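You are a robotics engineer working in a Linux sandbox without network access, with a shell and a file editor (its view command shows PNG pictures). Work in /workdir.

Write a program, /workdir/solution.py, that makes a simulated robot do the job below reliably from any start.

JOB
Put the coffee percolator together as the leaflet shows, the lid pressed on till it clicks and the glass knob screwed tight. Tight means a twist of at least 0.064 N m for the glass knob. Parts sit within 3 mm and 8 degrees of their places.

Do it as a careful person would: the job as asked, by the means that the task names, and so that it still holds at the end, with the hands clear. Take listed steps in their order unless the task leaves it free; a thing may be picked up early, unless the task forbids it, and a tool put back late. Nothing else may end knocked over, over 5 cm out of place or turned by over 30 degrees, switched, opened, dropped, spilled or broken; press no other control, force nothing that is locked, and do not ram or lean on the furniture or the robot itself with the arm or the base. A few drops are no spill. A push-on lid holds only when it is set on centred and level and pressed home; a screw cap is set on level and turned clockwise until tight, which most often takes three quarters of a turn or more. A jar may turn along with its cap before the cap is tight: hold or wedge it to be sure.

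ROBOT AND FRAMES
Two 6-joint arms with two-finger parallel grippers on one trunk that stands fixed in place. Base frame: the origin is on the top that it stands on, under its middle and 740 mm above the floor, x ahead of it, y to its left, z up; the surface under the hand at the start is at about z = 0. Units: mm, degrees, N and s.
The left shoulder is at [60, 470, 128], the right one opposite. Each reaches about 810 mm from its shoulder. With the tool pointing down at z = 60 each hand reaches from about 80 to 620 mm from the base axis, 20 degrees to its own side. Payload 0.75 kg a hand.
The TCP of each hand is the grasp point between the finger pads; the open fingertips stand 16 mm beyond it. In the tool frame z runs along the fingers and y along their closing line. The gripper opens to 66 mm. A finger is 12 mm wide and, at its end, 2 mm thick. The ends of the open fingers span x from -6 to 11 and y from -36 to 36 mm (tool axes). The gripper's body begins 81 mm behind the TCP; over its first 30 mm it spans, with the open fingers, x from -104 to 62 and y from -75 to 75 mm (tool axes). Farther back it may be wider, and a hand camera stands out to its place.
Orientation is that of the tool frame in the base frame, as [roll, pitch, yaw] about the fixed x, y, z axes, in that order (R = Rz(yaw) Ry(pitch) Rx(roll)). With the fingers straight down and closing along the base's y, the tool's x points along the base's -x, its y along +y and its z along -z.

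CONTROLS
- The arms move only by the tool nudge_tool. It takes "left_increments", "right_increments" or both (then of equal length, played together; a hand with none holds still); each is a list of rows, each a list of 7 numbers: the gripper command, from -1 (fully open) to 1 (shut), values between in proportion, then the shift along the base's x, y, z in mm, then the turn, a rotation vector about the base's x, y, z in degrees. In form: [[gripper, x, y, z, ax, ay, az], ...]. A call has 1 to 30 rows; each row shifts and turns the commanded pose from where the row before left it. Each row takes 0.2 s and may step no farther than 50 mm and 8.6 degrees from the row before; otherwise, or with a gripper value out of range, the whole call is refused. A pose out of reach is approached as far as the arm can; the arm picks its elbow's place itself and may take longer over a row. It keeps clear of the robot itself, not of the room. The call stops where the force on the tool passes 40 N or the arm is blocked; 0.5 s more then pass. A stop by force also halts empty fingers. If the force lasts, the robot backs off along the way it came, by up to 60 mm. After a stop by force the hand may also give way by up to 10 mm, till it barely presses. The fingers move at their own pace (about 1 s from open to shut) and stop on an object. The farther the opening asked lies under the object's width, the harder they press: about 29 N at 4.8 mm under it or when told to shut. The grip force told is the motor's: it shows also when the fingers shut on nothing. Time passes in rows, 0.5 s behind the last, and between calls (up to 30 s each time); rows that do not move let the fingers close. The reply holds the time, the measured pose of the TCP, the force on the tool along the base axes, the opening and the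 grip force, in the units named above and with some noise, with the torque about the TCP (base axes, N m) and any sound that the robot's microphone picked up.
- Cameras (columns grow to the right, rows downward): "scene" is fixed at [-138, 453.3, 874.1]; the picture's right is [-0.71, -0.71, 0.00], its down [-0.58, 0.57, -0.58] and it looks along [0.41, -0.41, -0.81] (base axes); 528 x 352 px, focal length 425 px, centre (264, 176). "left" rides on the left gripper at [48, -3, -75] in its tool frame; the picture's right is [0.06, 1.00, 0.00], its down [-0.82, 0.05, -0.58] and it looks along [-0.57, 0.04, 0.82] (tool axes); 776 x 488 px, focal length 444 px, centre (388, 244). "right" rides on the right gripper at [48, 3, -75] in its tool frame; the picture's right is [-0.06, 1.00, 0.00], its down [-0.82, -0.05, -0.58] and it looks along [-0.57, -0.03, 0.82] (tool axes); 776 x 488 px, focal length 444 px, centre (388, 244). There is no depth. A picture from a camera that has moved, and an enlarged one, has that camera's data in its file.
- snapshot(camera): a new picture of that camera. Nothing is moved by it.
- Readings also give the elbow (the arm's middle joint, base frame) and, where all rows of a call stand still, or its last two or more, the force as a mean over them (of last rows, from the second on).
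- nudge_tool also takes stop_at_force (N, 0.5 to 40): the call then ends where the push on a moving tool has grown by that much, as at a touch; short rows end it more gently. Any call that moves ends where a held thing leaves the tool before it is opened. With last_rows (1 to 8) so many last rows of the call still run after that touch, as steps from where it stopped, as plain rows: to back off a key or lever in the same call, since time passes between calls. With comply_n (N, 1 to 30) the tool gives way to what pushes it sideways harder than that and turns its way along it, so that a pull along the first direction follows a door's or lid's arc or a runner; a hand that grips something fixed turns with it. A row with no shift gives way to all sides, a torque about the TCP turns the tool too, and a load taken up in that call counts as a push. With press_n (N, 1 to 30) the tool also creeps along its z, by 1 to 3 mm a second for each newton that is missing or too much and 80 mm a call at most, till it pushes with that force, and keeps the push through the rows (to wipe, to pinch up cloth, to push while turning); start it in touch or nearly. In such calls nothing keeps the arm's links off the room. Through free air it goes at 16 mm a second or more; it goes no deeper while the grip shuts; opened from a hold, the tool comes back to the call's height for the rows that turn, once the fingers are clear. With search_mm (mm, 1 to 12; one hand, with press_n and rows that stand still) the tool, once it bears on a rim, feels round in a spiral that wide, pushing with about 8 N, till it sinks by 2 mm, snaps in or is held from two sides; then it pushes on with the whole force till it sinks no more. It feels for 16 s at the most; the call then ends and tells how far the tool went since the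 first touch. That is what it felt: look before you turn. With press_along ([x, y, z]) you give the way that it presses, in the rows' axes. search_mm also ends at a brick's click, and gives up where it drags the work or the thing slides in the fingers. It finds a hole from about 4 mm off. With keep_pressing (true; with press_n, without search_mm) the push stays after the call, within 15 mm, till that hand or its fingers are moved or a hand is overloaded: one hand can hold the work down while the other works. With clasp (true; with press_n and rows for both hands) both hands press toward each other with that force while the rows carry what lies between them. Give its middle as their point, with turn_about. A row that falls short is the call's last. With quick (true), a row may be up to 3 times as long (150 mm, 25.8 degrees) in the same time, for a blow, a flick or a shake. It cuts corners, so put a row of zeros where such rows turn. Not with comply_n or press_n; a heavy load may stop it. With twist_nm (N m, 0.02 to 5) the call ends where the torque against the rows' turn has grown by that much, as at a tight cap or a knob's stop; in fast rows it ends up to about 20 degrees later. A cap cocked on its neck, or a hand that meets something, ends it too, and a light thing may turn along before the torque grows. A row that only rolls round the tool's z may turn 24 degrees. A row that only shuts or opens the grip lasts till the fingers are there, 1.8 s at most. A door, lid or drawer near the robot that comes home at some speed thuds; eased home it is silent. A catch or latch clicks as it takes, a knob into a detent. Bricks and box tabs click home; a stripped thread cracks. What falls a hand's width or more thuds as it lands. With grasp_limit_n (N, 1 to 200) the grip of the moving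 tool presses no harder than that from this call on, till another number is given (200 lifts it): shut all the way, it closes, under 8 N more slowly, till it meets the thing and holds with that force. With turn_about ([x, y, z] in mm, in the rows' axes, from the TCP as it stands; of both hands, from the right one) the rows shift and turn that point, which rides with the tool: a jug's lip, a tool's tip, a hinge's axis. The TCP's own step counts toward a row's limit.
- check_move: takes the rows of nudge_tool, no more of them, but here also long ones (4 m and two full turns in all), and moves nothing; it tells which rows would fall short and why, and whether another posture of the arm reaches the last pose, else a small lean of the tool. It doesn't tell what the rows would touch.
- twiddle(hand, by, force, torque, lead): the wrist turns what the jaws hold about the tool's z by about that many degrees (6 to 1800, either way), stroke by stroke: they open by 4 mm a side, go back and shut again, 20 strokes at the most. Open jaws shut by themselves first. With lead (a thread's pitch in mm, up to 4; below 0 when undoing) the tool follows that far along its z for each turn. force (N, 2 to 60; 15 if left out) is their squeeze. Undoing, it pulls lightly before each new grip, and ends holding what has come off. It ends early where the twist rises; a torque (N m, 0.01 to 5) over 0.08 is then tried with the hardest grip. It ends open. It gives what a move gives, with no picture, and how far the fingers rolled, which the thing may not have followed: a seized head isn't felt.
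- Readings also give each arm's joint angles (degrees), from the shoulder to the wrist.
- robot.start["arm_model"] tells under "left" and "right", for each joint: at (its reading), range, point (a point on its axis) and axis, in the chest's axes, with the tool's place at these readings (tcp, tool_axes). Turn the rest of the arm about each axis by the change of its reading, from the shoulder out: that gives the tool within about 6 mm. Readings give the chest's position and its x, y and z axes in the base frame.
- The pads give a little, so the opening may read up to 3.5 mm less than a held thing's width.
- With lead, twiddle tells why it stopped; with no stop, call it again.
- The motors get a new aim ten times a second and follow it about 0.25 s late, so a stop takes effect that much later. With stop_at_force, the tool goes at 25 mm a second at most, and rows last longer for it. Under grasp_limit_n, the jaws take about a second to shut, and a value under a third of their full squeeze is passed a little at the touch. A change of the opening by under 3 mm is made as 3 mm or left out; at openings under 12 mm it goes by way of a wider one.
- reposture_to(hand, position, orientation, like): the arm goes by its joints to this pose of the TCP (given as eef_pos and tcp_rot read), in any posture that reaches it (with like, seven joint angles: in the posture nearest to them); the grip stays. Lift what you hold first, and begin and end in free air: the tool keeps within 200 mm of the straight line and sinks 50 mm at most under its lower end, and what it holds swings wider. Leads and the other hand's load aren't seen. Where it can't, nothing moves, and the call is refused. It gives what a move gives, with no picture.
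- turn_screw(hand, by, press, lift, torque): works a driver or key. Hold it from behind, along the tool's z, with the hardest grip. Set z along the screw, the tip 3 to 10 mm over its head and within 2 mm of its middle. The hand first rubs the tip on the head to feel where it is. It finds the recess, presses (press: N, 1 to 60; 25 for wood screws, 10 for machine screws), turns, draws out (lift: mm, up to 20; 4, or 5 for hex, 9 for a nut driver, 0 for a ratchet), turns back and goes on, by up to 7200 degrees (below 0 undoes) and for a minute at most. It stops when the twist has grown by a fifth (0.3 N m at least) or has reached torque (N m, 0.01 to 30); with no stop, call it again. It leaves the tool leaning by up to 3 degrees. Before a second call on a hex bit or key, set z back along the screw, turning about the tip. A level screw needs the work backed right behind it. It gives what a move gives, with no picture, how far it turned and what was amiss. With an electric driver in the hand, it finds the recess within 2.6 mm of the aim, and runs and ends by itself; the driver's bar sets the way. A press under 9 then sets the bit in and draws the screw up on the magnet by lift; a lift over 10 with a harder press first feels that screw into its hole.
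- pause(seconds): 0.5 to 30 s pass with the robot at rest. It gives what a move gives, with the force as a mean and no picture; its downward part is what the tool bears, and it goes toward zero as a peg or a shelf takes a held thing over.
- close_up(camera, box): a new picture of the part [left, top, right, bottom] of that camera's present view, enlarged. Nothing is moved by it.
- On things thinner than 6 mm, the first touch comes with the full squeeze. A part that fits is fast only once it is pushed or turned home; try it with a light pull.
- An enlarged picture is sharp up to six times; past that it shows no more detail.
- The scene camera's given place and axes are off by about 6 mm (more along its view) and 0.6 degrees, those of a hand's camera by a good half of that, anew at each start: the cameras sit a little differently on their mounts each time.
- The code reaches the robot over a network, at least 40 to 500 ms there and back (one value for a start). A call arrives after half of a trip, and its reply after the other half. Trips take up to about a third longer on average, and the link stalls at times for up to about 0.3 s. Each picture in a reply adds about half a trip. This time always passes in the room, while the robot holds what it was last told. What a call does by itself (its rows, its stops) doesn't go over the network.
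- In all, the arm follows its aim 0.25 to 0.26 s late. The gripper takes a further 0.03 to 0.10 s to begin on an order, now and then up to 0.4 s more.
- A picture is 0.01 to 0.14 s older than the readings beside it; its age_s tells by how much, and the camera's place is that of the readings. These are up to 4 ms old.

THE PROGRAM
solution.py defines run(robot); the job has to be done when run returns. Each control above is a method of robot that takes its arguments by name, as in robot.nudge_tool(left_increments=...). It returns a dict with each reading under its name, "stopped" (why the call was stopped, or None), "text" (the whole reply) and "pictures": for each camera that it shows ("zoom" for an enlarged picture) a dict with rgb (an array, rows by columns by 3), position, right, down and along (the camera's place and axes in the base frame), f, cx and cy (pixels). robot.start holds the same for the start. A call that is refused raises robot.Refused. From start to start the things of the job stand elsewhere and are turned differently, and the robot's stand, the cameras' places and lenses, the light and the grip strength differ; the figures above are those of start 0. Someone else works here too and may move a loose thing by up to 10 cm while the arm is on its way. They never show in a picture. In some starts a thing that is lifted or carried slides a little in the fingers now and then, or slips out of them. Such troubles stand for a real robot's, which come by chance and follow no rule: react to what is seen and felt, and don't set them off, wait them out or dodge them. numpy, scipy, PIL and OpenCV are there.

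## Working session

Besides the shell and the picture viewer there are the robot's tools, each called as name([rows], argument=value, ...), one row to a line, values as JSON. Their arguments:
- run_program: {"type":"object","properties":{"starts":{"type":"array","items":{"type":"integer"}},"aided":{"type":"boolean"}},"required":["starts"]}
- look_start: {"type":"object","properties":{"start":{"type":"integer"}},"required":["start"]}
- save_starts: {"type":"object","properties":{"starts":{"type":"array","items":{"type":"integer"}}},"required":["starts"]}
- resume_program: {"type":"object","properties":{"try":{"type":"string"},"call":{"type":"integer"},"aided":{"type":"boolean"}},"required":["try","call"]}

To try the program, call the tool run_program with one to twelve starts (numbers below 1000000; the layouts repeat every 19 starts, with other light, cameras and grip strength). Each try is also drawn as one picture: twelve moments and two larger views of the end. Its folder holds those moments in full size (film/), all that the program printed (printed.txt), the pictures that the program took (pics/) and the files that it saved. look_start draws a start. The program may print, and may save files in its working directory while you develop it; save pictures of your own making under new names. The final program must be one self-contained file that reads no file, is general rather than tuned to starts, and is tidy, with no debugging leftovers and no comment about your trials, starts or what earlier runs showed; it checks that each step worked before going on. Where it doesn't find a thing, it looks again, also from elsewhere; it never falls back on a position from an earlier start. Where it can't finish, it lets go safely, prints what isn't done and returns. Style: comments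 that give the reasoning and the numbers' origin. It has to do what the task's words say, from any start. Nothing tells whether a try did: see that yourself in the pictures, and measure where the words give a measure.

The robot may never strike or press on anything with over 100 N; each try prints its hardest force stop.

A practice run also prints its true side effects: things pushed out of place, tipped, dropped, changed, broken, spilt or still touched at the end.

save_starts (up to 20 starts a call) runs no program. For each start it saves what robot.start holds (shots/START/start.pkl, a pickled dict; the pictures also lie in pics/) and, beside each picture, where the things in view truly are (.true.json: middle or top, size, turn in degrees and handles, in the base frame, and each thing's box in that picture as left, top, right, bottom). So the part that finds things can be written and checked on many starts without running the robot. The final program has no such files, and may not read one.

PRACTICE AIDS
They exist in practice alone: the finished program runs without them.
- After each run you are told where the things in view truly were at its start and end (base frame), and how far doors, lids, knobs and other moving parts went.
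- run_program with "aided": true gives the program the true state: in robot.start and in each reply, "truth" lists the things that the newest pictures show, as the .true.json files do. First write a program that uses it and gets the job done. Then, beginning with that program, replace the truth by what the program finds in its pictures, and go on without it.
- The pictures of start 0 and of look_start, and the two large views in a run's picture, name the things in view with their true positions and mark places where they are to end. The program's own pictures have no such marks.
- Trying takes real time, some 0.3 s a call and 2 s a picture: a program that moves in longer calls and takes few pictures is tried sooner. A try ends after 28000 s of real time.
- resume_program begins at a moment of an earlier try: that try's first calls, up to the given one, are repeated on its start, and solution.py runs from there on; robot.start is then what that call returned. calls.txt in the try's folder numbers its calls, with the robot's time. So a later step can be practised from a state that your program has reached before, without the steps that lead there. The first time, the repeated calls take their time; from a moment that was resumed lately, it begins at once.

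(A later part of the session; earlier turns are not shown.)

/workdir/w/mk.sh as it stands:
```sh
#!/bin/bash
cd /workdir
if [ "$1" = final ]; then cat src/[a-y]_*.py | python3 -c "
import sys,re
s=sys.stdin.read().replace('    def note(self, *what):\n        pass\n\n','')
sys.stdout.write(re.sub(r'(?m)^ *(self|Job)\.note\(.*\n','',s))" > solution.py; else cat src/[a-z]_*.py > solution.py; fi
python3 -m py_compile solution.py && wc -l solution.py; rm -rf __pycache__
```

run_program(starts=[0,2,3,5,6,7,31,34])

```text
start 0: the program ran to its end; ended at 736 s after 276 calls; force stops 0; side effects: none; picture: runs/060_start0/film.png
truly, at the start (base frame, mm): percolator pot middle [200.0, 15.0, 68.0], turned -92.0 degrees; pump stem middle [349.0, 201.0, 73.0], turned -91.0 degrees; coil spring middle [294.0, 213.0, 13.0], turned 109.0 degrees; coffee basket middle [169.0, -176.0, 26.0], turned -34.0 degrees; mesh filter middle [184.0, 244.0, 13.0], turned -84.0 degrees; water spreader middle [300.0, 289.0, 15.0], turned -91.0 degrees; percolator lid middle [307.0, -220.0, 21.0], turned -90.0 degrees; glass knob middle [174.0, -338.0, 16.0], turned -144.0 degrees; pump tray middle [264.0, 252.0, 7.0], turned -91.0 degrees; basket tray middle [245.0, -220.0, 6.0], turned -90.0 degrees; percolator leaflet middle [531.0, 12.0, 133.0], turned -94.0 degrees
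truly, at the end (base frame, mm): percolator pot middle [200.0, 15.0, 68.0], turned -92.0 degrees; pump stem middle [200.0, 22.0, 72.0], turned 50.0 degrees; coffee basket middle [169.0, -176.0, 26.0], turned -34.0 degrees; mesh filter middle [184.0, 244.0, 13.0], turned -84.0 degrees; water spreader middle [300.0, 289.0, 15.0], turned -91.0 degrees; percolator lid middle [307.0, -220.0, 21.0], turned -90.0 degrees; glass knob middle [174.0, -338.0, 16.0], turned -144.0 degrees; basket tray middle [245.0, -220.0, 6.0], turned -90.0 degrees; pump tray middle [264.0, 252.0, 7.0], turned -91.0 degrees
With the stem: TEST: toppled on purpose.
The stem has fallen over.
The stem has fallen over.

start 2: the program ran to its end; ended at 723 s after 275 calls; force stops 0; side effects: none; picture: runs/060_start2/film.png
truly, at the start (base frame, mm): percolator pot middle [274.0, -51.0, 68.0], turned 32.0 degrees; pump stem middle [393.0, 167.0, 73.0], turned -95.0 degrees; coil spring middle [250.0, 171.0, 13.0], turned -47.0 degrees; coffee basket middle [187.0, -266.0, 26.0], turned -82.0 degrees; mesh filter middle [240.0, 262.0, 13.0], turned -95.0 degrees; water spreader middle [350.0, 259.0, 15.0], turned -95.0 degrees; percolator lid middle [325.0, -278.0, 21.0], turned -82.0 degrees; glass knob middle [220.0, -345.0, 21.0], turned -148.0 degrees; pump tray middle [312.0, 224.0, 7.0], turned -95.0 degrees; percolator leaflet middle [577.0, -54.0, 133.0], turned -87.0 degrees; basket tray middle [264.0, -287.0, 6.0], turned -82.0 degrees
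truly, at the end (base frame, mm): percolator pot middle [274.0, -51.0, 68.0], turned 32.0 degrees; pump stem middle [268.0, -54.0, 72.0], turned 145.0 degrees; coil spring middle [250.0, 171.0, 13.0], turned -47.0 degrees; coffee basket middle [187.0, -266.0, 26.0], turned -82.0 degrees; mesh filter middle [240.0, 262.0, 13.0], turned -95.0 degrees; water spreader middle [350.0, 259.0, 15.0], turned -95.0 degrees; percolator lid middle [325.0, -278.0, 21.0], turned -82.0 degrees; glass knob middle [220.0, -345.0, 21.0], turned -148.0 degrees; basket tray middle [264.0, -287.0, 6.0], turned -82.0 degrees; pump tray middle [312.0, 224.0, 7.0], turned -95.0 degrees
With the stem: TEST: toppled on purpose.
The stem has fallen over.
The stem has fallen over.

start 3: the program ran to its end; ended at 961 s after 366 calls; force stops 0; side effects: none; picture: runs/060_start3/film.png
truly, at the start (base frame, mm): percolator pot middle [189.0, 12.0, 68.0], turned 23.0 degrees; pump stem middle [278.0, 207.0, 73.0], turned -90.0 degrees; coil spring middle [132.0, 195.0, 13.0], turned 25.0 degrees; coffee basket middle [98.0, -175.0, 26.0], turned -94.0 degrees; mesh filter middle [115.0, 267.0, 13.0], turned 171.0 degrees; water spreader middle [228.0, 295.0, 15.0], turned -90.0 degrees; percolator lid middle [228.0, -180.0, 21.0], turned -80.0 degrees; glass knob middle [154.0, -333.0, 16.0], turned 143.0 degrees; percolator leaflet middle [465.0, 143.0, 133.0], turned -87.0 degrees; pump tray middle [193.0, 257.0, 7.0], turned -90.0 degrees; basket tray middle [169.0, -212.0, 6.0], turned -94.0 degrees
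truly, at the end (base frame, mm): percolator pot middle [189.0, 12.0, 68.0], turned 23.0 degrees; pump stem middle [184.0, 10.0, 72.0], turned 137.0 degrees; coil spring middle [132.0, 195.0, 13.0], turned 25.0 degrees; coffee basket middle [98.0, -175.0, 26.0], turned -94.0 degrees; mesh filter middle [115.0, 267.0, 13.0], turned 171.0 degrees; water spreader middle [228.0, 295.0, 15.0], turned -90.0 degrees; percolator lid middle [228.0, -180.0, 21.0], turned -80.0 degrees; glass knob middle [154.0, -333.0, 16.0], turned 143.0 degrees; basket tray middle [169.0, -212.0, 6.0], turned -94.0 degrees; pump tray middle [193.0, 257.0, 7.0], turned -90.0 degrees; percolator leaflet middle [465.0, 143.0, 133.0], turned -87.0 degrees
With the stem: TEST: toppled on purpose.
The stem has fallen over.
The stem has fallen over.
With the stem: the left arm was stopped: stopped in row 11 (left hand): the held thing left the tool; the commanded pose is now the measured one.
The stem has fallen over.

start 5: the program ran to its end; ended at 724 s after 255 calls; force stops 0; side effects: none; picture: runs/060_start5/film.png
truly, at the start (base frame, mm): percolator pot middle [178.0, -54.0, 68.0], turned 21.0 degrees; pump stem middle [283.0, 142.0, 73.0], turned -88.0 degrees; coil spring middle [161.0, 141.0, 13.0], turned 87.0 degrees; coffee basket middle [129.0, -236.0, 26.0], turned -92.0 degrees; mesh filter middle [121.0, 219.0, 13.0], turned -88.0 degrees; water spreader middle [231.0, 229.0, 15.0], turned -88.0 degrees; percolator lid middle [277.0, -253.0, 21.0], turned -72.0 degrees; glass knob middle [120.0, -327.0, 21.0], turned -75.0 degrees; percolator leaflet middle [475.0, 57.0, 133.0], turned -93.0 degrees; pump tray middle [197.0, 189.0, 7.0],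 turned -88.0 degrees; basket tray middle [201.0, -271.0, 6.0], turned -92.0 degrees
truly, at the end (base frame, mm): percolator pot middle [178.0, -54.0, 68.0], turned 21.0 degrees; pump stem middle [171.0, -56.0, 72.0], turned 132.0 degrees; coil spring middle [161.0, 142.0, 13.0], turned 86.0 degrees; coffee basket middle [129.0, -236.0, 26.0], turned -92.0 degrees; mesh filter middle [121.0, 219.0, 13.0], turned -88.0 degrees; water spreader middle [231.0, 229.0, 15.0], turned -88.0 degrees; percolator lid middle [277.0, -253.0, 21.0], turned -72.0 degrees; glass knob middle [120.0, -327.0, 21.0], turned -75.0 degrees; basket tray middle [201.0, -271.0, 6.0], turned -92.0 degrees; pump tray middle [197.0, 189.0, 7.0], turned -88.0 degrees; percolator leaflet middle [475.0, 57.0, 133.0], turned -93.0 degrees
With the stem: TEST: toppled on purpose.
The stem has fallen over.

start 6: the program ran to its end; ended at 827 s after 307 calls; force stops 0; side effects: none; picture: runs/060_start6/film.png
truly, at the start (base frame, mm): percolator pot middle [256.0, 5.0, 68.0], turned -148.0 degrees; pump stem middle [331.0, 225.0, 73.0], turned -87.0 degrees; coffee basket middle [188.0, -223.0, 26.0], turned -88.0 degrees; mesh filter middle [170.0, 226.0, 13.0], turned 119.0 degrees; water spreader middle [276.0, 310.0, 15.0], turned -87.0 degrees; percolator lid middle [325.0, -250.0, 21.0], turned -88.0 degrees; percolator leaflet middle [529.0, -23.0, 133.0], turned -93.0 degrees; basket tray middle [263.0, -253.0, 6.0], turned -88.0 degrees; pump tray middle [243.0, 270.0, 7.0], turned -87.0 degrees
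truly, at the end (base frame, mm): percolator pot middle [291.0, -61.0, 68.0], turned -148.0 degrees; pump stem middle [296.0, -57.0, 72.0], turned -44.0 degrees; coffee basket middle [188.0, -223.0, 26.0], turned -88.0 degrees; mesh filter middle [170.0, 226.0, 13.0], turned 119.0 degrees; water spreader middle [276.0, 310.0, 15.0], turned -87.0 degrees; percolator lid middle [325.0, -250.0, 21.0], turned -88.0 degrees; glass knob middle [183.0, -316.0, 21.0], turned 134.0 degrees; pump tray middle [243.0, 270.0, 7.0], turned -87.0 degrees; basket tray middle [263.0, -253.0, 6.0], turned -88.0 degrees
truly, parts that move: blender speed dial turns from 0 (shut) to 120 (open) degrees: 0 at the start, 0 to 0 on the way, 0 at the end
With the stem: TEST: toppled on purpose.
The stem has fallen over.
The stem has fallen over.
With the stem: the place for the stem is not where it was.

start 7: the program ran to its end; ended at 413 s after 191 calls; force stops 0; side effects: none; picture: runs/060_start7/film.png
truly, at the start (base frame, mm): percolator pot middle [208.0, -52.0, 68.0], turned -91.0 degrees; pump stem middle [330.0, 152.0, 73.0], turned -89.0 degrees; coffee basket middle [172.0, -238.0, 26.0], turned -90.0 degrees; mesh filter middle [167.0, 174.0, 13.0], turned -18.0 degrees; water spreader middle [278.0, 238.0, 15.0], turned -89.0 degrees; percolator lid middle [320.0, -254.0, 21.0], turned 2.0 degrees; glass knob middle [302.0, -388.0, 16.0], turned -109.0 degrees; pump tray middle [244.0, 200.0, 7.0], turned -89.0 degrees; percolator leaflet middle [530.0, -60.0, 133.0], turned -95.0 degrees; basket tray middle [245.0, -270.0, 6.0], turned -90.0 degrees
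truly, at the end (base frame, mm): percolator pot middle [208.0, -52.0, 68.0], turned -91.0 degrees; pump stem middle [209.0, -45.0, 72.0], turned -78.0 degrees; coffee basket middle [172.0, -238.0, 26.0], turned -90.0 degrees; mesh filter middle [167.0, 174.0, 13.0], turned -18.0 degrees; water spreader middle [278.0, 238.0, 15.0], turned -89.0 degrees; percolator lid middle [320.0, -254.0, 21.0], turned 2.0 degrees; glass knob middle [302.0, -388.0, 16.0], turned -109.0 degrees; pump tray middle [244.0, 200.0, 7.0], turned -89.0 degrees; basket tray middle [245.0, -270.0, 6.0], turned -90.0 degrees
With the stem: TEST: toppled on purpose.

start 31: the program ran to its end; ended at 889 s after 289 calls; force stops 0; side effects: none; picture: runs/060_start31/film.png
truly, at the start (base frame, mm): percolator pot middle [153.0, 17.0, 68.0], turned 98.0 degrees; pump stem middle [238.0, 189.0, 73.0], turned -92.0 degrees; coil spring middle [174.0, 183.0, 13.0], turned -12.0 degrees; coffee basket middle [67.0, -193.0, 26.0], turned -87.0 degrees; mesh filter middle [75.0, 286.0, 13.0], turned -126.0 degrees; water spreader middle [191.0, 278.0, 15.0], turned -92.0 degrees; percolator lid middle [212.0, -226.0, 21.0], turned -70.0 degrees; glass knob middle [57.0, -293.0, 21.0], turned 30.0 degrees; pump tray middle [155.0, 242.0, 7.0], turned -92.0 degrees; percolator leaflet middle [424.0, 3.0, 133.0], turned -91.0 degrees; basket tray middle [142.0, -221.0, 6.0], turned -87.0 degrees
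truly, at the end (base frame, mm): percolator pot middle [153.0, 17.0, 68.0], turned 98.0 degrees; pump stem middle [155.0, 10.0, 72.0], turned -76.0 degrees; coil spring middle [171.0, 187.0, 13.0], turned 0.0 degrees; coffee basket middle [67.0, -193.0, 26.0], turned -87.0 degrees; mesh filter middle [74.0, 286.0, 13.0], turned -126.0 degrees; water spreader middle [191.0, 279.0, 15.0], turned -92.0 degrees; percolator lid middle [212.0, -226.0, 21.0], turned -70.0 degrees; glass knob middle [57.0, -293.0, 21.0], turned 30.0 degrees; basket tray middle [142.0, -221.0, 6.0], turned -87.0 degrees; pump tray middle [155.0, 242.0, 7.0], turned -92.0 degrees; percolator leaflet middle [424.0, 3.0, 133.0], turned -91.0 degrees
With the stem: TEST: toppled on purpose.
The stem has fallen over.
The stem has fallen over.

start 34: the program ran to its end; ended at 813 s after 290 calls; force stops 0; side effects: none; picture: runs/060_start34/film.png
truly, at the start (base frame, mm): percolator pot middle [281.0, -35.0, 68.0], turned -119.0 degrees; pump stem middle [381.0, 167.0, 73.0], turned -87.0 degrees; coil spring middle [193.0, 176.0, 13.0], turned 15.0 degrees; coffee basket middle [238.0, -237.0, 26.0], turned -91.0 degrees; mesh filter middle [218.0, 241.0, 13.0], turned -87.0 degrees; water spreader middle [327.0, 253.0, 15.0], turned -87.0 degrees; percolator lid middle [372.0, -271.0, 21.0], turned -91.0 degrees; glass knob middle [378.0, -382.0, 18.0], turned -156.0 degrees; percolator leaflet middle [562.0, -78.0, 133.0], turned -89.0 degrees; pump tray middle [294.0, 213.0, 7.0], turned -87.0 degrees; basket tray middle [310.0, -270.0, 6.0], turned -91.0 degrees
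truly, at the end (base frame, mm): percolator pot middle [281.0, -35.0, 68.0], turned -119.0 degrees; pump stem middle [284.0, -29.0, 72.0], turned -10.0 degrees; coil spring middle [193.0, 176.0, 13.0], turned 15.0 degrees; coffee basket middle [238.0, -237.0, 26.0], turned -91.0 degrees; mesh filter middle [218.0, 241.0, 13.0], turned -87.0 degrees; water spreader middle [327.0, 253.0, 15.0], turned -87.0 degrees; percolator lid middle [372.0, -271.0, 21.0], turned -91.0 degrees; glass knob middle [378.0, -382.0, 18.0], turned -156.0 degrees; pump tray middle [294.0, 213.0, 7.0], turned -87.0 degrees; basket tray middle [310.0, -270.0, 6.0], turned -91.0 degrees
With the stem: TEST: toppled on purpose.
The stem has fallen over.
The stem has fallen over.
```

```bash
cd /workdir && for s in 0 2 3 5 6 31 34; do echo "--- $s"; grep "fallen\|overturn\|shut\|!!\|>>\|stem slid" runs/060_start$s/log.txt | cut -c1-200; done
```

```text
--- 0
    shut stem [0.01 0.04 0.2 ]
    fallen [257.88 132.88  16.87] (array([258.88, 132.88,  16.11]), np.float64(-144.00000000000003), np.float64(100.0), np.float32(0.995284))
    overturn 7.017592020130085 [298.72 161.82  24.79] [-0.04  0.37  0.93] [295.49 450.    22.82] [-0.21 -0.    0.98] -0.15333519961320968 -0.20791169081775943
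    shut stem [ 0.78 -1.01  0.89]
    fallen [345. 450.  15.] (array([344.  , 464.  ,  11.11]), np.float64(-9.000000000000014), np.float64(100.0), np.float32(1.0036606))
    overturn 15.018304444988747 [344.   464.    11.11] [ 0.34 -0.05  0.94] [345.  450.   82.5] [-0.49 -0.85  0.21] 0.3420201433256687 -0.9785988655009383
    shut stem [ 0.82 -0.2   0.56]
    shut stem [ 0.16 -0.01 -0.23]
    stem slid [-0.25  0.52 -0.26]
    stem slid [-0.   -0.   -0.66]
    stem slid [ 0.  -0.   0.2]
--- 2
    shut stem [ 0.14 -0.62 -0.51]
    fallen [304.62 101.01  16.87] (array([303.62, 100.01,  19.14]), np.float64(-135.0), np.float64(96.00000000000001), np.float32(0.96428984))
    overturn 7.566135954076628 [338.78 135.17  24.36] [-0.05  0.4   0.91] [295.49 450.    22.82] [-0.21 -0.    0.98] -0.22140855035764434 -0.20791169081775943
    shut stem [-0.51  0.96 -0.56]
    fallen [345. 450.  15.] (array([346.  , 452.  ,  13.87]), np.float64(-1.5000000000000002), np.float64(98.0), np.float32(0.9489679))
    overturn 24.601834456327566 [346.   452.    13.87] [ 0.31 -0.01  0.95] [345.  450.   82.5] [-0.25 -0.95  0.21] 0.3090169943749474 -0.9785988655009383
    shut stem [-0.07  0.27 -0.5 ]
    shut stem [-0.02 -0.32  0.84]
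    stem slid [ 0.63 -1.48 -1.62]
    stem slid [ 0.   -0.   -0.08]
    stem slid [ 0.   -0.    0.03]
--- 3
    shut stem [ 0.08 -0.32 -0.2 ]
    fallen [199.81 139.2   16.87] (array([199.81, 139.2 ,  16.11]), np.float64(-147.00000000000003), np.float64(100.0), np.float32(1.0322423))
    overturn 7.0383219105960695 [241.11 166.02  24.79] [-0.02  0.37  0.93] [295.49 450.    22.82] [-0.21 -0.    0.98] -0.15333519961320968 -0.20791169081775943
    shut stem [-0.15 -0.28 -0.24]
    fallen [345. 450.  15.] (array([345.  , 444.  ,  11.11]), np.float64(7.499999999999999), np.float64(100.0), np.float32(1.0053341))
    overturn 23.080608698387373 [359.65 445.93  10.  ] [0.42 0.06 0.91] [345.  450.   97.5] [-0.48 -0.83  0.29] 0.42261826174069933 -0.9584274824582527
    shut stem [-0.8   0.23  0.08]
  >> 211 nudge_tool stopped in row 11 (left hand): the held thing left the tool; the commanded pose is now the measured one stopped in row 11 (left hand): the held thing left the tool; the commanded p
!!  rescue stem the left arm was stopped: stopped in row 11 (left hand): the held thing left the tool; the commanded pose is now the measured one
!!  refind stem the left arm was stopped: stopped in row 11 (left hand): the held thing left the tool; the commanded pose is now the measured one
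!!  recover stem the left arm was stopped: stopped in row 11 (left hand): the held thing left the tool; the commanded pose is now the measured one
    fallen [364.7  459.16  16.87] (array([364.7 , 459.16,  13.87]), np.float64(0.0), np.float64(98.0), np.float32(1.0223714))
    overturn 29.660179484712963 [379.56 459.16  11.78] [ 0.39 -0.    0.92] [345.  450.   97.5] [-0.48 -0.83  0.29] 0.39073112848927366 -0.9584274824582527
    shut stem [-0.44  0.29  0.02]
    shut stem [-0.36  0.25 -0.19]
    stem slid [ -0.37   1.32 -18.24]
    stem slid [ 0.   -0.12  0.07]
    stem slid [0.   0.   0.08]
    stem slid [ 0.   -0.    0.01]
--- 5
    shut stem [ 0.62  0.39 -0.55]
    fallen [181.88 134.43  16.87] (array([181.88, 133.43,  18.87]), np.float64(-171.00000000000003), np.float64(98.0), np.float32(0.91897213))
    overturn 14.526926535143742 [230.78 141.17  25.82] [-0.46 -0.07  0.88] [345.  450.   32.5] [-0.64 -0.64  0.42] 0.4694715627858906 -0.9063077870366499
    shut stem [-0.01  0.24 -0.01]
    shut stem [-0.1  -0.24  0.57]
    stem slid [-0.65  1.2  -6.84]
    stem slid [ 0.   -0.    0.18]
    stem slid [-0.    0.   -0.26]
--- 6
    shut stem [-0.35  0.8   0.05]
    fallen [272.82 134.39  16.87] (array([272.82, 135.39,  16.11]), np.float64(-131.99999999999997), np.float64(100.0), np.float32(0.9566036))
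    overturn 7.0475415286338645 [305.77 171.98  24.79] [-0.12  0.35  0.93] [295.49 450.    22.82] [-0.21 -0.    0.98] -0.1533351996132097 -0.20791169081775943
    shut stem [-1.09  0.64 -0.72]
    fallen [345. 450.  15.] (array([342.  , 449.  ,  13.87]), np.float64(0.0), np.float64(98.0), np.float32(0.95546204))
    overturn 21.26893744465005 [356.85 449.    11.78] [ 0.31 -0.    0.95] [345.  450.   97.5] [-0.25 -0.95  0.2 ] 0.3090169943749474 -0.9796490670875739
    shut stem [-0.01  0.38  0.02]
    shut stem [-0.02  0.54 -0.07]
    stem slid [-0.3   0.1   0.16]
!!  put stem the place for the stem is not where it was
    stem slid [-0.21  0.12 -1.73]
    stem slid [-0.04 -0.    0.24]
    stem slid [-0.01 -0.01 -0.06]
    stem slid [-0.04  0.02  0.08]
    stem slid [-0.    0.   -0.17]
    stem slid [ 0.    0.   -0.04]
--- 31
    shut stem [0.23 0.5  0.35]
    fallen [141.6  140.16  16.87] (array([142.6 , 140.16,  16.11]), np.float64(-153.0), np.float64(100.0), np.float32(1.0425106))
    overturn 4.640107326920527 [186.48 162.52  24.79] [-0.06  0.34  0.94] [295.49 450.    22.82] [-0.12 -0.    0.99] -0.07178417564657558 -0.12186934340514768
    shut stem [-1.73  2.65 -2.87]
    fallen [345. 450.  15.] (array([353.  , 450.  ,  13.87]), np.float64(-3.108624468950438e-14), np.float64(98.0), np.float32(1.0154704))
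    overturn 19.01801575439126 [367.85 450.    11.78] [ 0.47 -0.    0.88] [345.  450.   97.5] [-0.66 -0.66  0.37] 0.4694715627858908 -0.9299116859730876
    shut stem [-0.74  0.23 -0.58]
    shut stem [0.23 0.67 0.42]
    stem slid [ 0.46 -0.63  0.18]
    stem slid [0.   0.   0.01]
    stem slid [ 0.   -0.    0.11]
--- 34
    shut stem [ 0.39 -0.04  0.42]
    fallen [300.55  85.04  16.87] (array([302.55,  85.04,  16.11]), np.float64(-135.0), np.float64(100.0), np.float32(1.0497541))
    overturn 6.769673051967343 [337.37 119.86  24.79] [0.12 0.12 0.98] [295.49 450.    22.82] [-0.21 -0.    0.98] 0.17364817766693036 0.20791169081775943
    shut stem [0.51 0.39 0.82]
    fallen [345. 450.  15.] (array([345.  , 444.  ,  13.87]), np.float64(1.5000000000000002), np.float64(98.0), np.float32(1.0119367))
    overturn 25.398489638613274 [345.   444.    13.87] [0.14 0.   0.99] [345.  450.   82.5] [-0.26 -0.97  0.03] 0.1391731009600654 -0.9994645874763657
    shut stem [ 0.22 -0.12  0.19]
    shut stem [-0.43  0.34  0.57]
    stem slid [-0.04  0.34 -0.66]
    stem slid [ 0.    0.   -0.27]
    stem slid [-0.    0.   -0.04]
```

View /workdir/runs/060_start6/film.png

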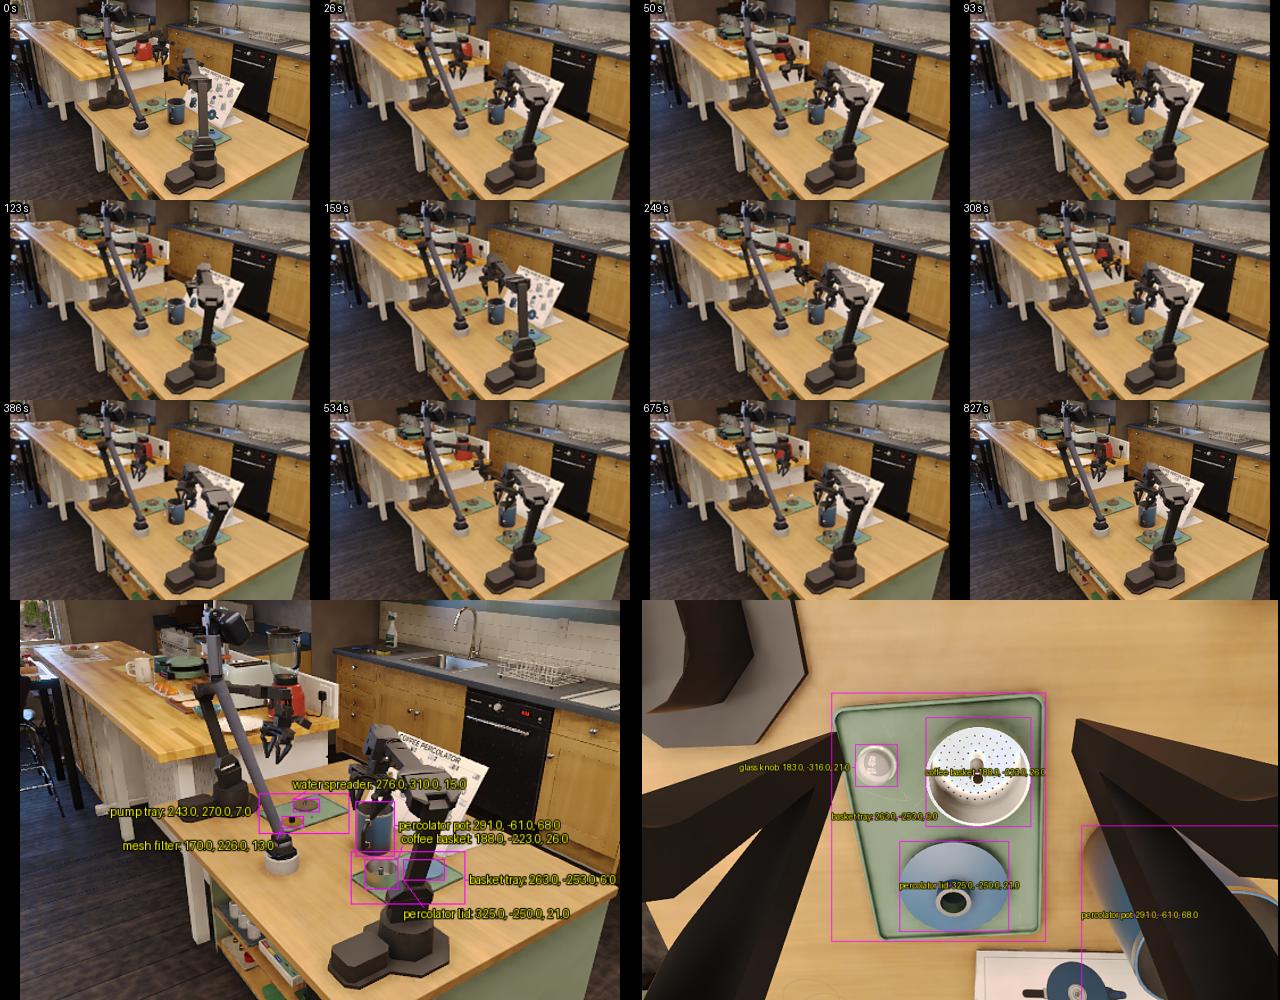

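```bash
cd /workdir && for d in runs/*_start6; do echo $d $(grep -h "    pot \[" $d/log.txt 2>/dev/null | cut -c1-34 | sed -n '1p;$p' | tr '\n' ' '); done; grep -v "edge" runs/060_start6/log.txt | sed -n '/== rescue/,$p' | cut -c1-190 | head -50; ls runs/060_start6/film
```

```text
runs/015_start6
runs/022_start6 pot [266.84 8.67 0.39] tip pot [269.11 14.22 -0.74] tip
runs/029_start6
runs/032_start6 pot [266.35 8.86 0.58] tip pot [269.63 10.15 -0.15] tip
runs/060_start6 pot [302.37 -58.08 1.6 ] tip pot [301.41 -57.79 0.21] tip
== rescue stem call 167 t 358.4 428.9 cpu 70
votes stem []
    fallen [272.82 134.39  16.87] (array([272.82, 135.39,  16.11]), np.float64(-131.99999999999997), np.float64(100.0), np.float32(0.9566036))
    overturn 7.0475415286338645 [305.77 171.98  24.79] [-0.12  0.35  0.93] [295.49 450.    22.82] [-0.21 -0.    0.98] -0.1533351996132097 -0.20791169081775943
    at [ 1.09 -0.64  0.72] [-46.12   6.06 125.75 -18.35  31.08 107.64]
    shut stem [-1.09  0.64 -0.72]
    at [-0.45  0.27 -0.58] [ -6.14 -15.44 148.41   2.58  37.84  -6.22]
votes stem []
    fallen [345. 450.  15.] (array([342.  , 449.  ,  13.87]), np.float64(0.0), np.float64(98.0), np.float32(0.95546204))
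    overturn 21.26893744465005 [356.85 449.    11.78] [ 0.31 -0.    0.95] [345.  450.   97.5] [-0.25 -0.95  0.2 ] 0.3090169943749474 -0.9796490670875739
    at [ 0.01 -0.38 -0.02] [ -3.42  15.05 115.1   -0.87  69.94  -0.84]
    shut stem [-0.01  0.38  0.02]
    at [0.58 0.19 1.39] [ -43.66   18.26  128.34   60.16   95.92 -148.55]
votes stem [([343.0, 447.0, 5.0], 1.66, 3)]
votes stem [([343.0, 447.0, 5.0], 1.66, 3), ([373.0, -176.0, 5.0], 0.18, 1), ([200.0, -179.0, 5.0], 0.14, 1)]
== pick stem call 233 t 691.9 428.9 cpu 152
    heading -165 35.523842510246276
    sight stem (array([343.02, 446.08,   1.8 ]), array([-0.14, -0.46,  1.8 ]), array([-0.29,  0.01]), 0.71) pad [342.7  447.06 181.36] w 66.0
    heading -165 40.52047996578357
      pic 4 l pick stem 0.71/1.00
    sight stem (array([342.95, 446.36,   2.34]), array([-0.07,  0.28,  0.54]), array([-0.33,  0.01]), 0.75) pad [342.9  446.86 162.31] w 66.0
      pic 5 l pick stem 0.75/1.00
    sight stem (array([343.26, 446.41,   2.02]), array([ 0.31,  0.05, -0.31]), array([-0.15, -0.25]), 0.7) pad [341.96 446.23 117.26] w 34.1
    shut stem [-0.02  0.54 -0.07]
      pic 6 l pick stem 0.70/1.00
== put stem call 251 t 728.9 428.9 cpu 153
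    sight stem (array([266.19,   7.68, 154.08]), array([-0.3 ,  0.09,  1.02]), array([ 0.22, -0.19]), 0.78) pad [266.59   6.88 269.79] w 6.5
    stem slid [-0.3   0.1   0.16]
      pic 7 l put stem 0.78/0.52
      pic 8 l put stem 0.03/0.60
!!  put stem the place for the stem is not where it was
== recover stem call 259 t 742.7 428.9 cpu 153
      pic 9 r recover stem 0.03/0.88
      pic 10 r recover stem 0.98/0.56
    pot [302.37 -58.08   1.6 ] tip None
      pic 11 r recover stem 0.98/0.77 0.33/1.00
== put stem call 269 t 750.2 769.5 cpu 153
    sight stem (array([302.28, -58.5 , 151.97]), array([-0.27,  0.25,  0.11]), array([-1.67,  4.08]), 0.71) pad [298.98 -50.72 268.38] w 6.5
    stem slid [-0.21  0.12 -1.73]
      pic 12 l put stem 0.71/0.53
    stem line [301.32 -58.25   0.81] [ 0.96 -0.26 -0.84]
      pic 13 l put stem 0.99/0.56
    sight stem (array([302.24, -58.5 , 152.21]), array([-0.03, -0.01,  0.1 ]), array([-1.65,  4.07]), 0.69) pad [298.98 -50.72 268.38] w 6.5
    stem slid [-0.04 -0.    0.24]
      pic 14 l put stem 0.69/0.53
    stem line [301.32 -58.26   0.77] [ 0.92 -0.24 -0.56]
      pic 15 l put stem 0.99/0.57
    sight stem (array([302.23, -58.52, 152.16]), array([-0.02, -0.  ,  0.11]), array([-1.65,  4.08]), 0.7) pad [298.98 -50.72 268.38] w 6.5
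    stem slid [-0.01 -0.01 -0.06]
      pic 16 l put stem 0.70/0.53
00_0s.png
01_26s.png
02_50s.png
03_93s.png
04_123s.png
05_159s.png
06_249s.png
07_308s.png
08_386s.png
09_534s.png
10_675s.png
11_827s.png
```

```bash
cd /workdir && grep -v "edge" runs/060_start6/log.txt | sed -n '1,/== rescue/p' | grep "pot\|==\|topple" | cut -c1-190; sed -n 165,200p runs/060_start6/calls.txt | tr '\n' ';'; ls runs/060_start6/pics | grep png | tr '\n' ' '
```

```text
== survey  call 0 t 0.0 0.0 cpu 0
votes pot [([264.0, 7.0, 1.0], 1.76, 2)]
votes pot [([265.0, 7.0, 0.0], 2.41, 3)]
votes pot [([268.0, 10.0, 2.0], 1.59, 2)]
votes pot [([269.0, 9.0, 0.0], 2.52, 3)]
== pick stem call 77 t 109.2 212.9 cpu 56
topple (np.float64(9.726564404175416), array([272.47, 159.95, 100.42]), array([[-0.38, -0.8 ,  0.46],
== recover stem call 101 t 287.9 212.9 cpu 57
== refind stem call 103 t 290.1 212.9 cpu 57
votes pot [([267.0, 8.0, 0.0], 2.7, 4)]
votes pot [([267.0, 9.0, -0.0], 1.96, 3)]
== rescue stem call 167 t 358.4 428.9 cpu 70
165 423.9 s pause;166 424.1 s snapshot;167 428.9 s nudge_tool;168 463.9 s nudge_tool;169 468.9 s nudge_tool;170 470.4 s pause;171 470.7 s close_up;172 477.1 s nudge_tool;173 478.5 s pause;174 478.8 s close_up;175 485.2 s nudge_tool;176 486.7 s pause;177 487.0 s close_up;178 502.5 s nudge_tool;179 509.4 s nudge_tool;180 516.2 s nudge_tool;181 518.8 s nudge_tool;182 523.2 s nudge_tool;183 525.6 s nudge_tool;184 526.9 s nudge_tool;185 528.5 s nudge_tool;186 533.5 s nudge_tool;187 540.6 s nudge_tool;188 543.0 s nudge_tool;189 547.4 s nudge_tool;190 548.4 s nudge_tool;191 550.7 s nudge_tool;192 552.0 s nudge_tool;193 554.2 s nudge_tool;194 559.2 s nudge_tool;195 560.6 s nudge_tool;196 563.5 s nudge_tool;197 569.7 s nudge_tool;198 571.1 s pause;199 571.4 s close_up;200 577.8 s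 nudge_tool;000_left.png 000_right.png 000_scene.png 005_left.png 009_left.png 013_left.png 019_left.png 023_left.png 027_left.png 033_left.png 036_left.png 042_zoom.png 048_zoom.png 051_zoom.png 056_right.png 060_right.png 064_right.png 070_right.png 073_right.png 077_right.png 082_right.png 085_right.png 090_zoom.png 095_zoom.png 099_zoom.png 106_zoom.png 111_zoom.png 116_zoom.png 133_left.png 136_left.png 139_left.png 143_left.png 147_left.png 151_left.png 154_left.png 159_left.png 162_left.png 165_left.png 169_right.png 172_right.png 175_right.png 178_right.png 183_right.png 186_right.png 189_right.png 194_right.png 197_right.png 200_right.png 206_zoom.png 209_zoom.png 212_zoom.png 237_zoom.png 240_zoom.png 243_zoom.png 266_zoom.png 270_zoom.png 273_zoom.png 280_zoom.png 284_zoom.png 289_zoom.png 299_zoom.png 300_zoom.png 301_zoom.png 307_zoom.png 308_zoom.png 311_zoom.png 317_zoom.png 318_zoom.png 319_zoom.png 320_zoom.png 321_zoom.png 322_zoom.png 323_zoom.png 324_zoom.png 325_zoom.png 326_zoom.png 327_zoom.png 328_zoom.png 337_zoom.png 338_zoom.png 341_zoom.png 347_zoom.png 348_zoom.png 
```

```bash
cd /workdir && w/mk.sh final && cp solution.py w/final_061.py && cp -r src src_v12 && w/mk.sh
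```

```text
1520 solution.py
1656 solution.py
```

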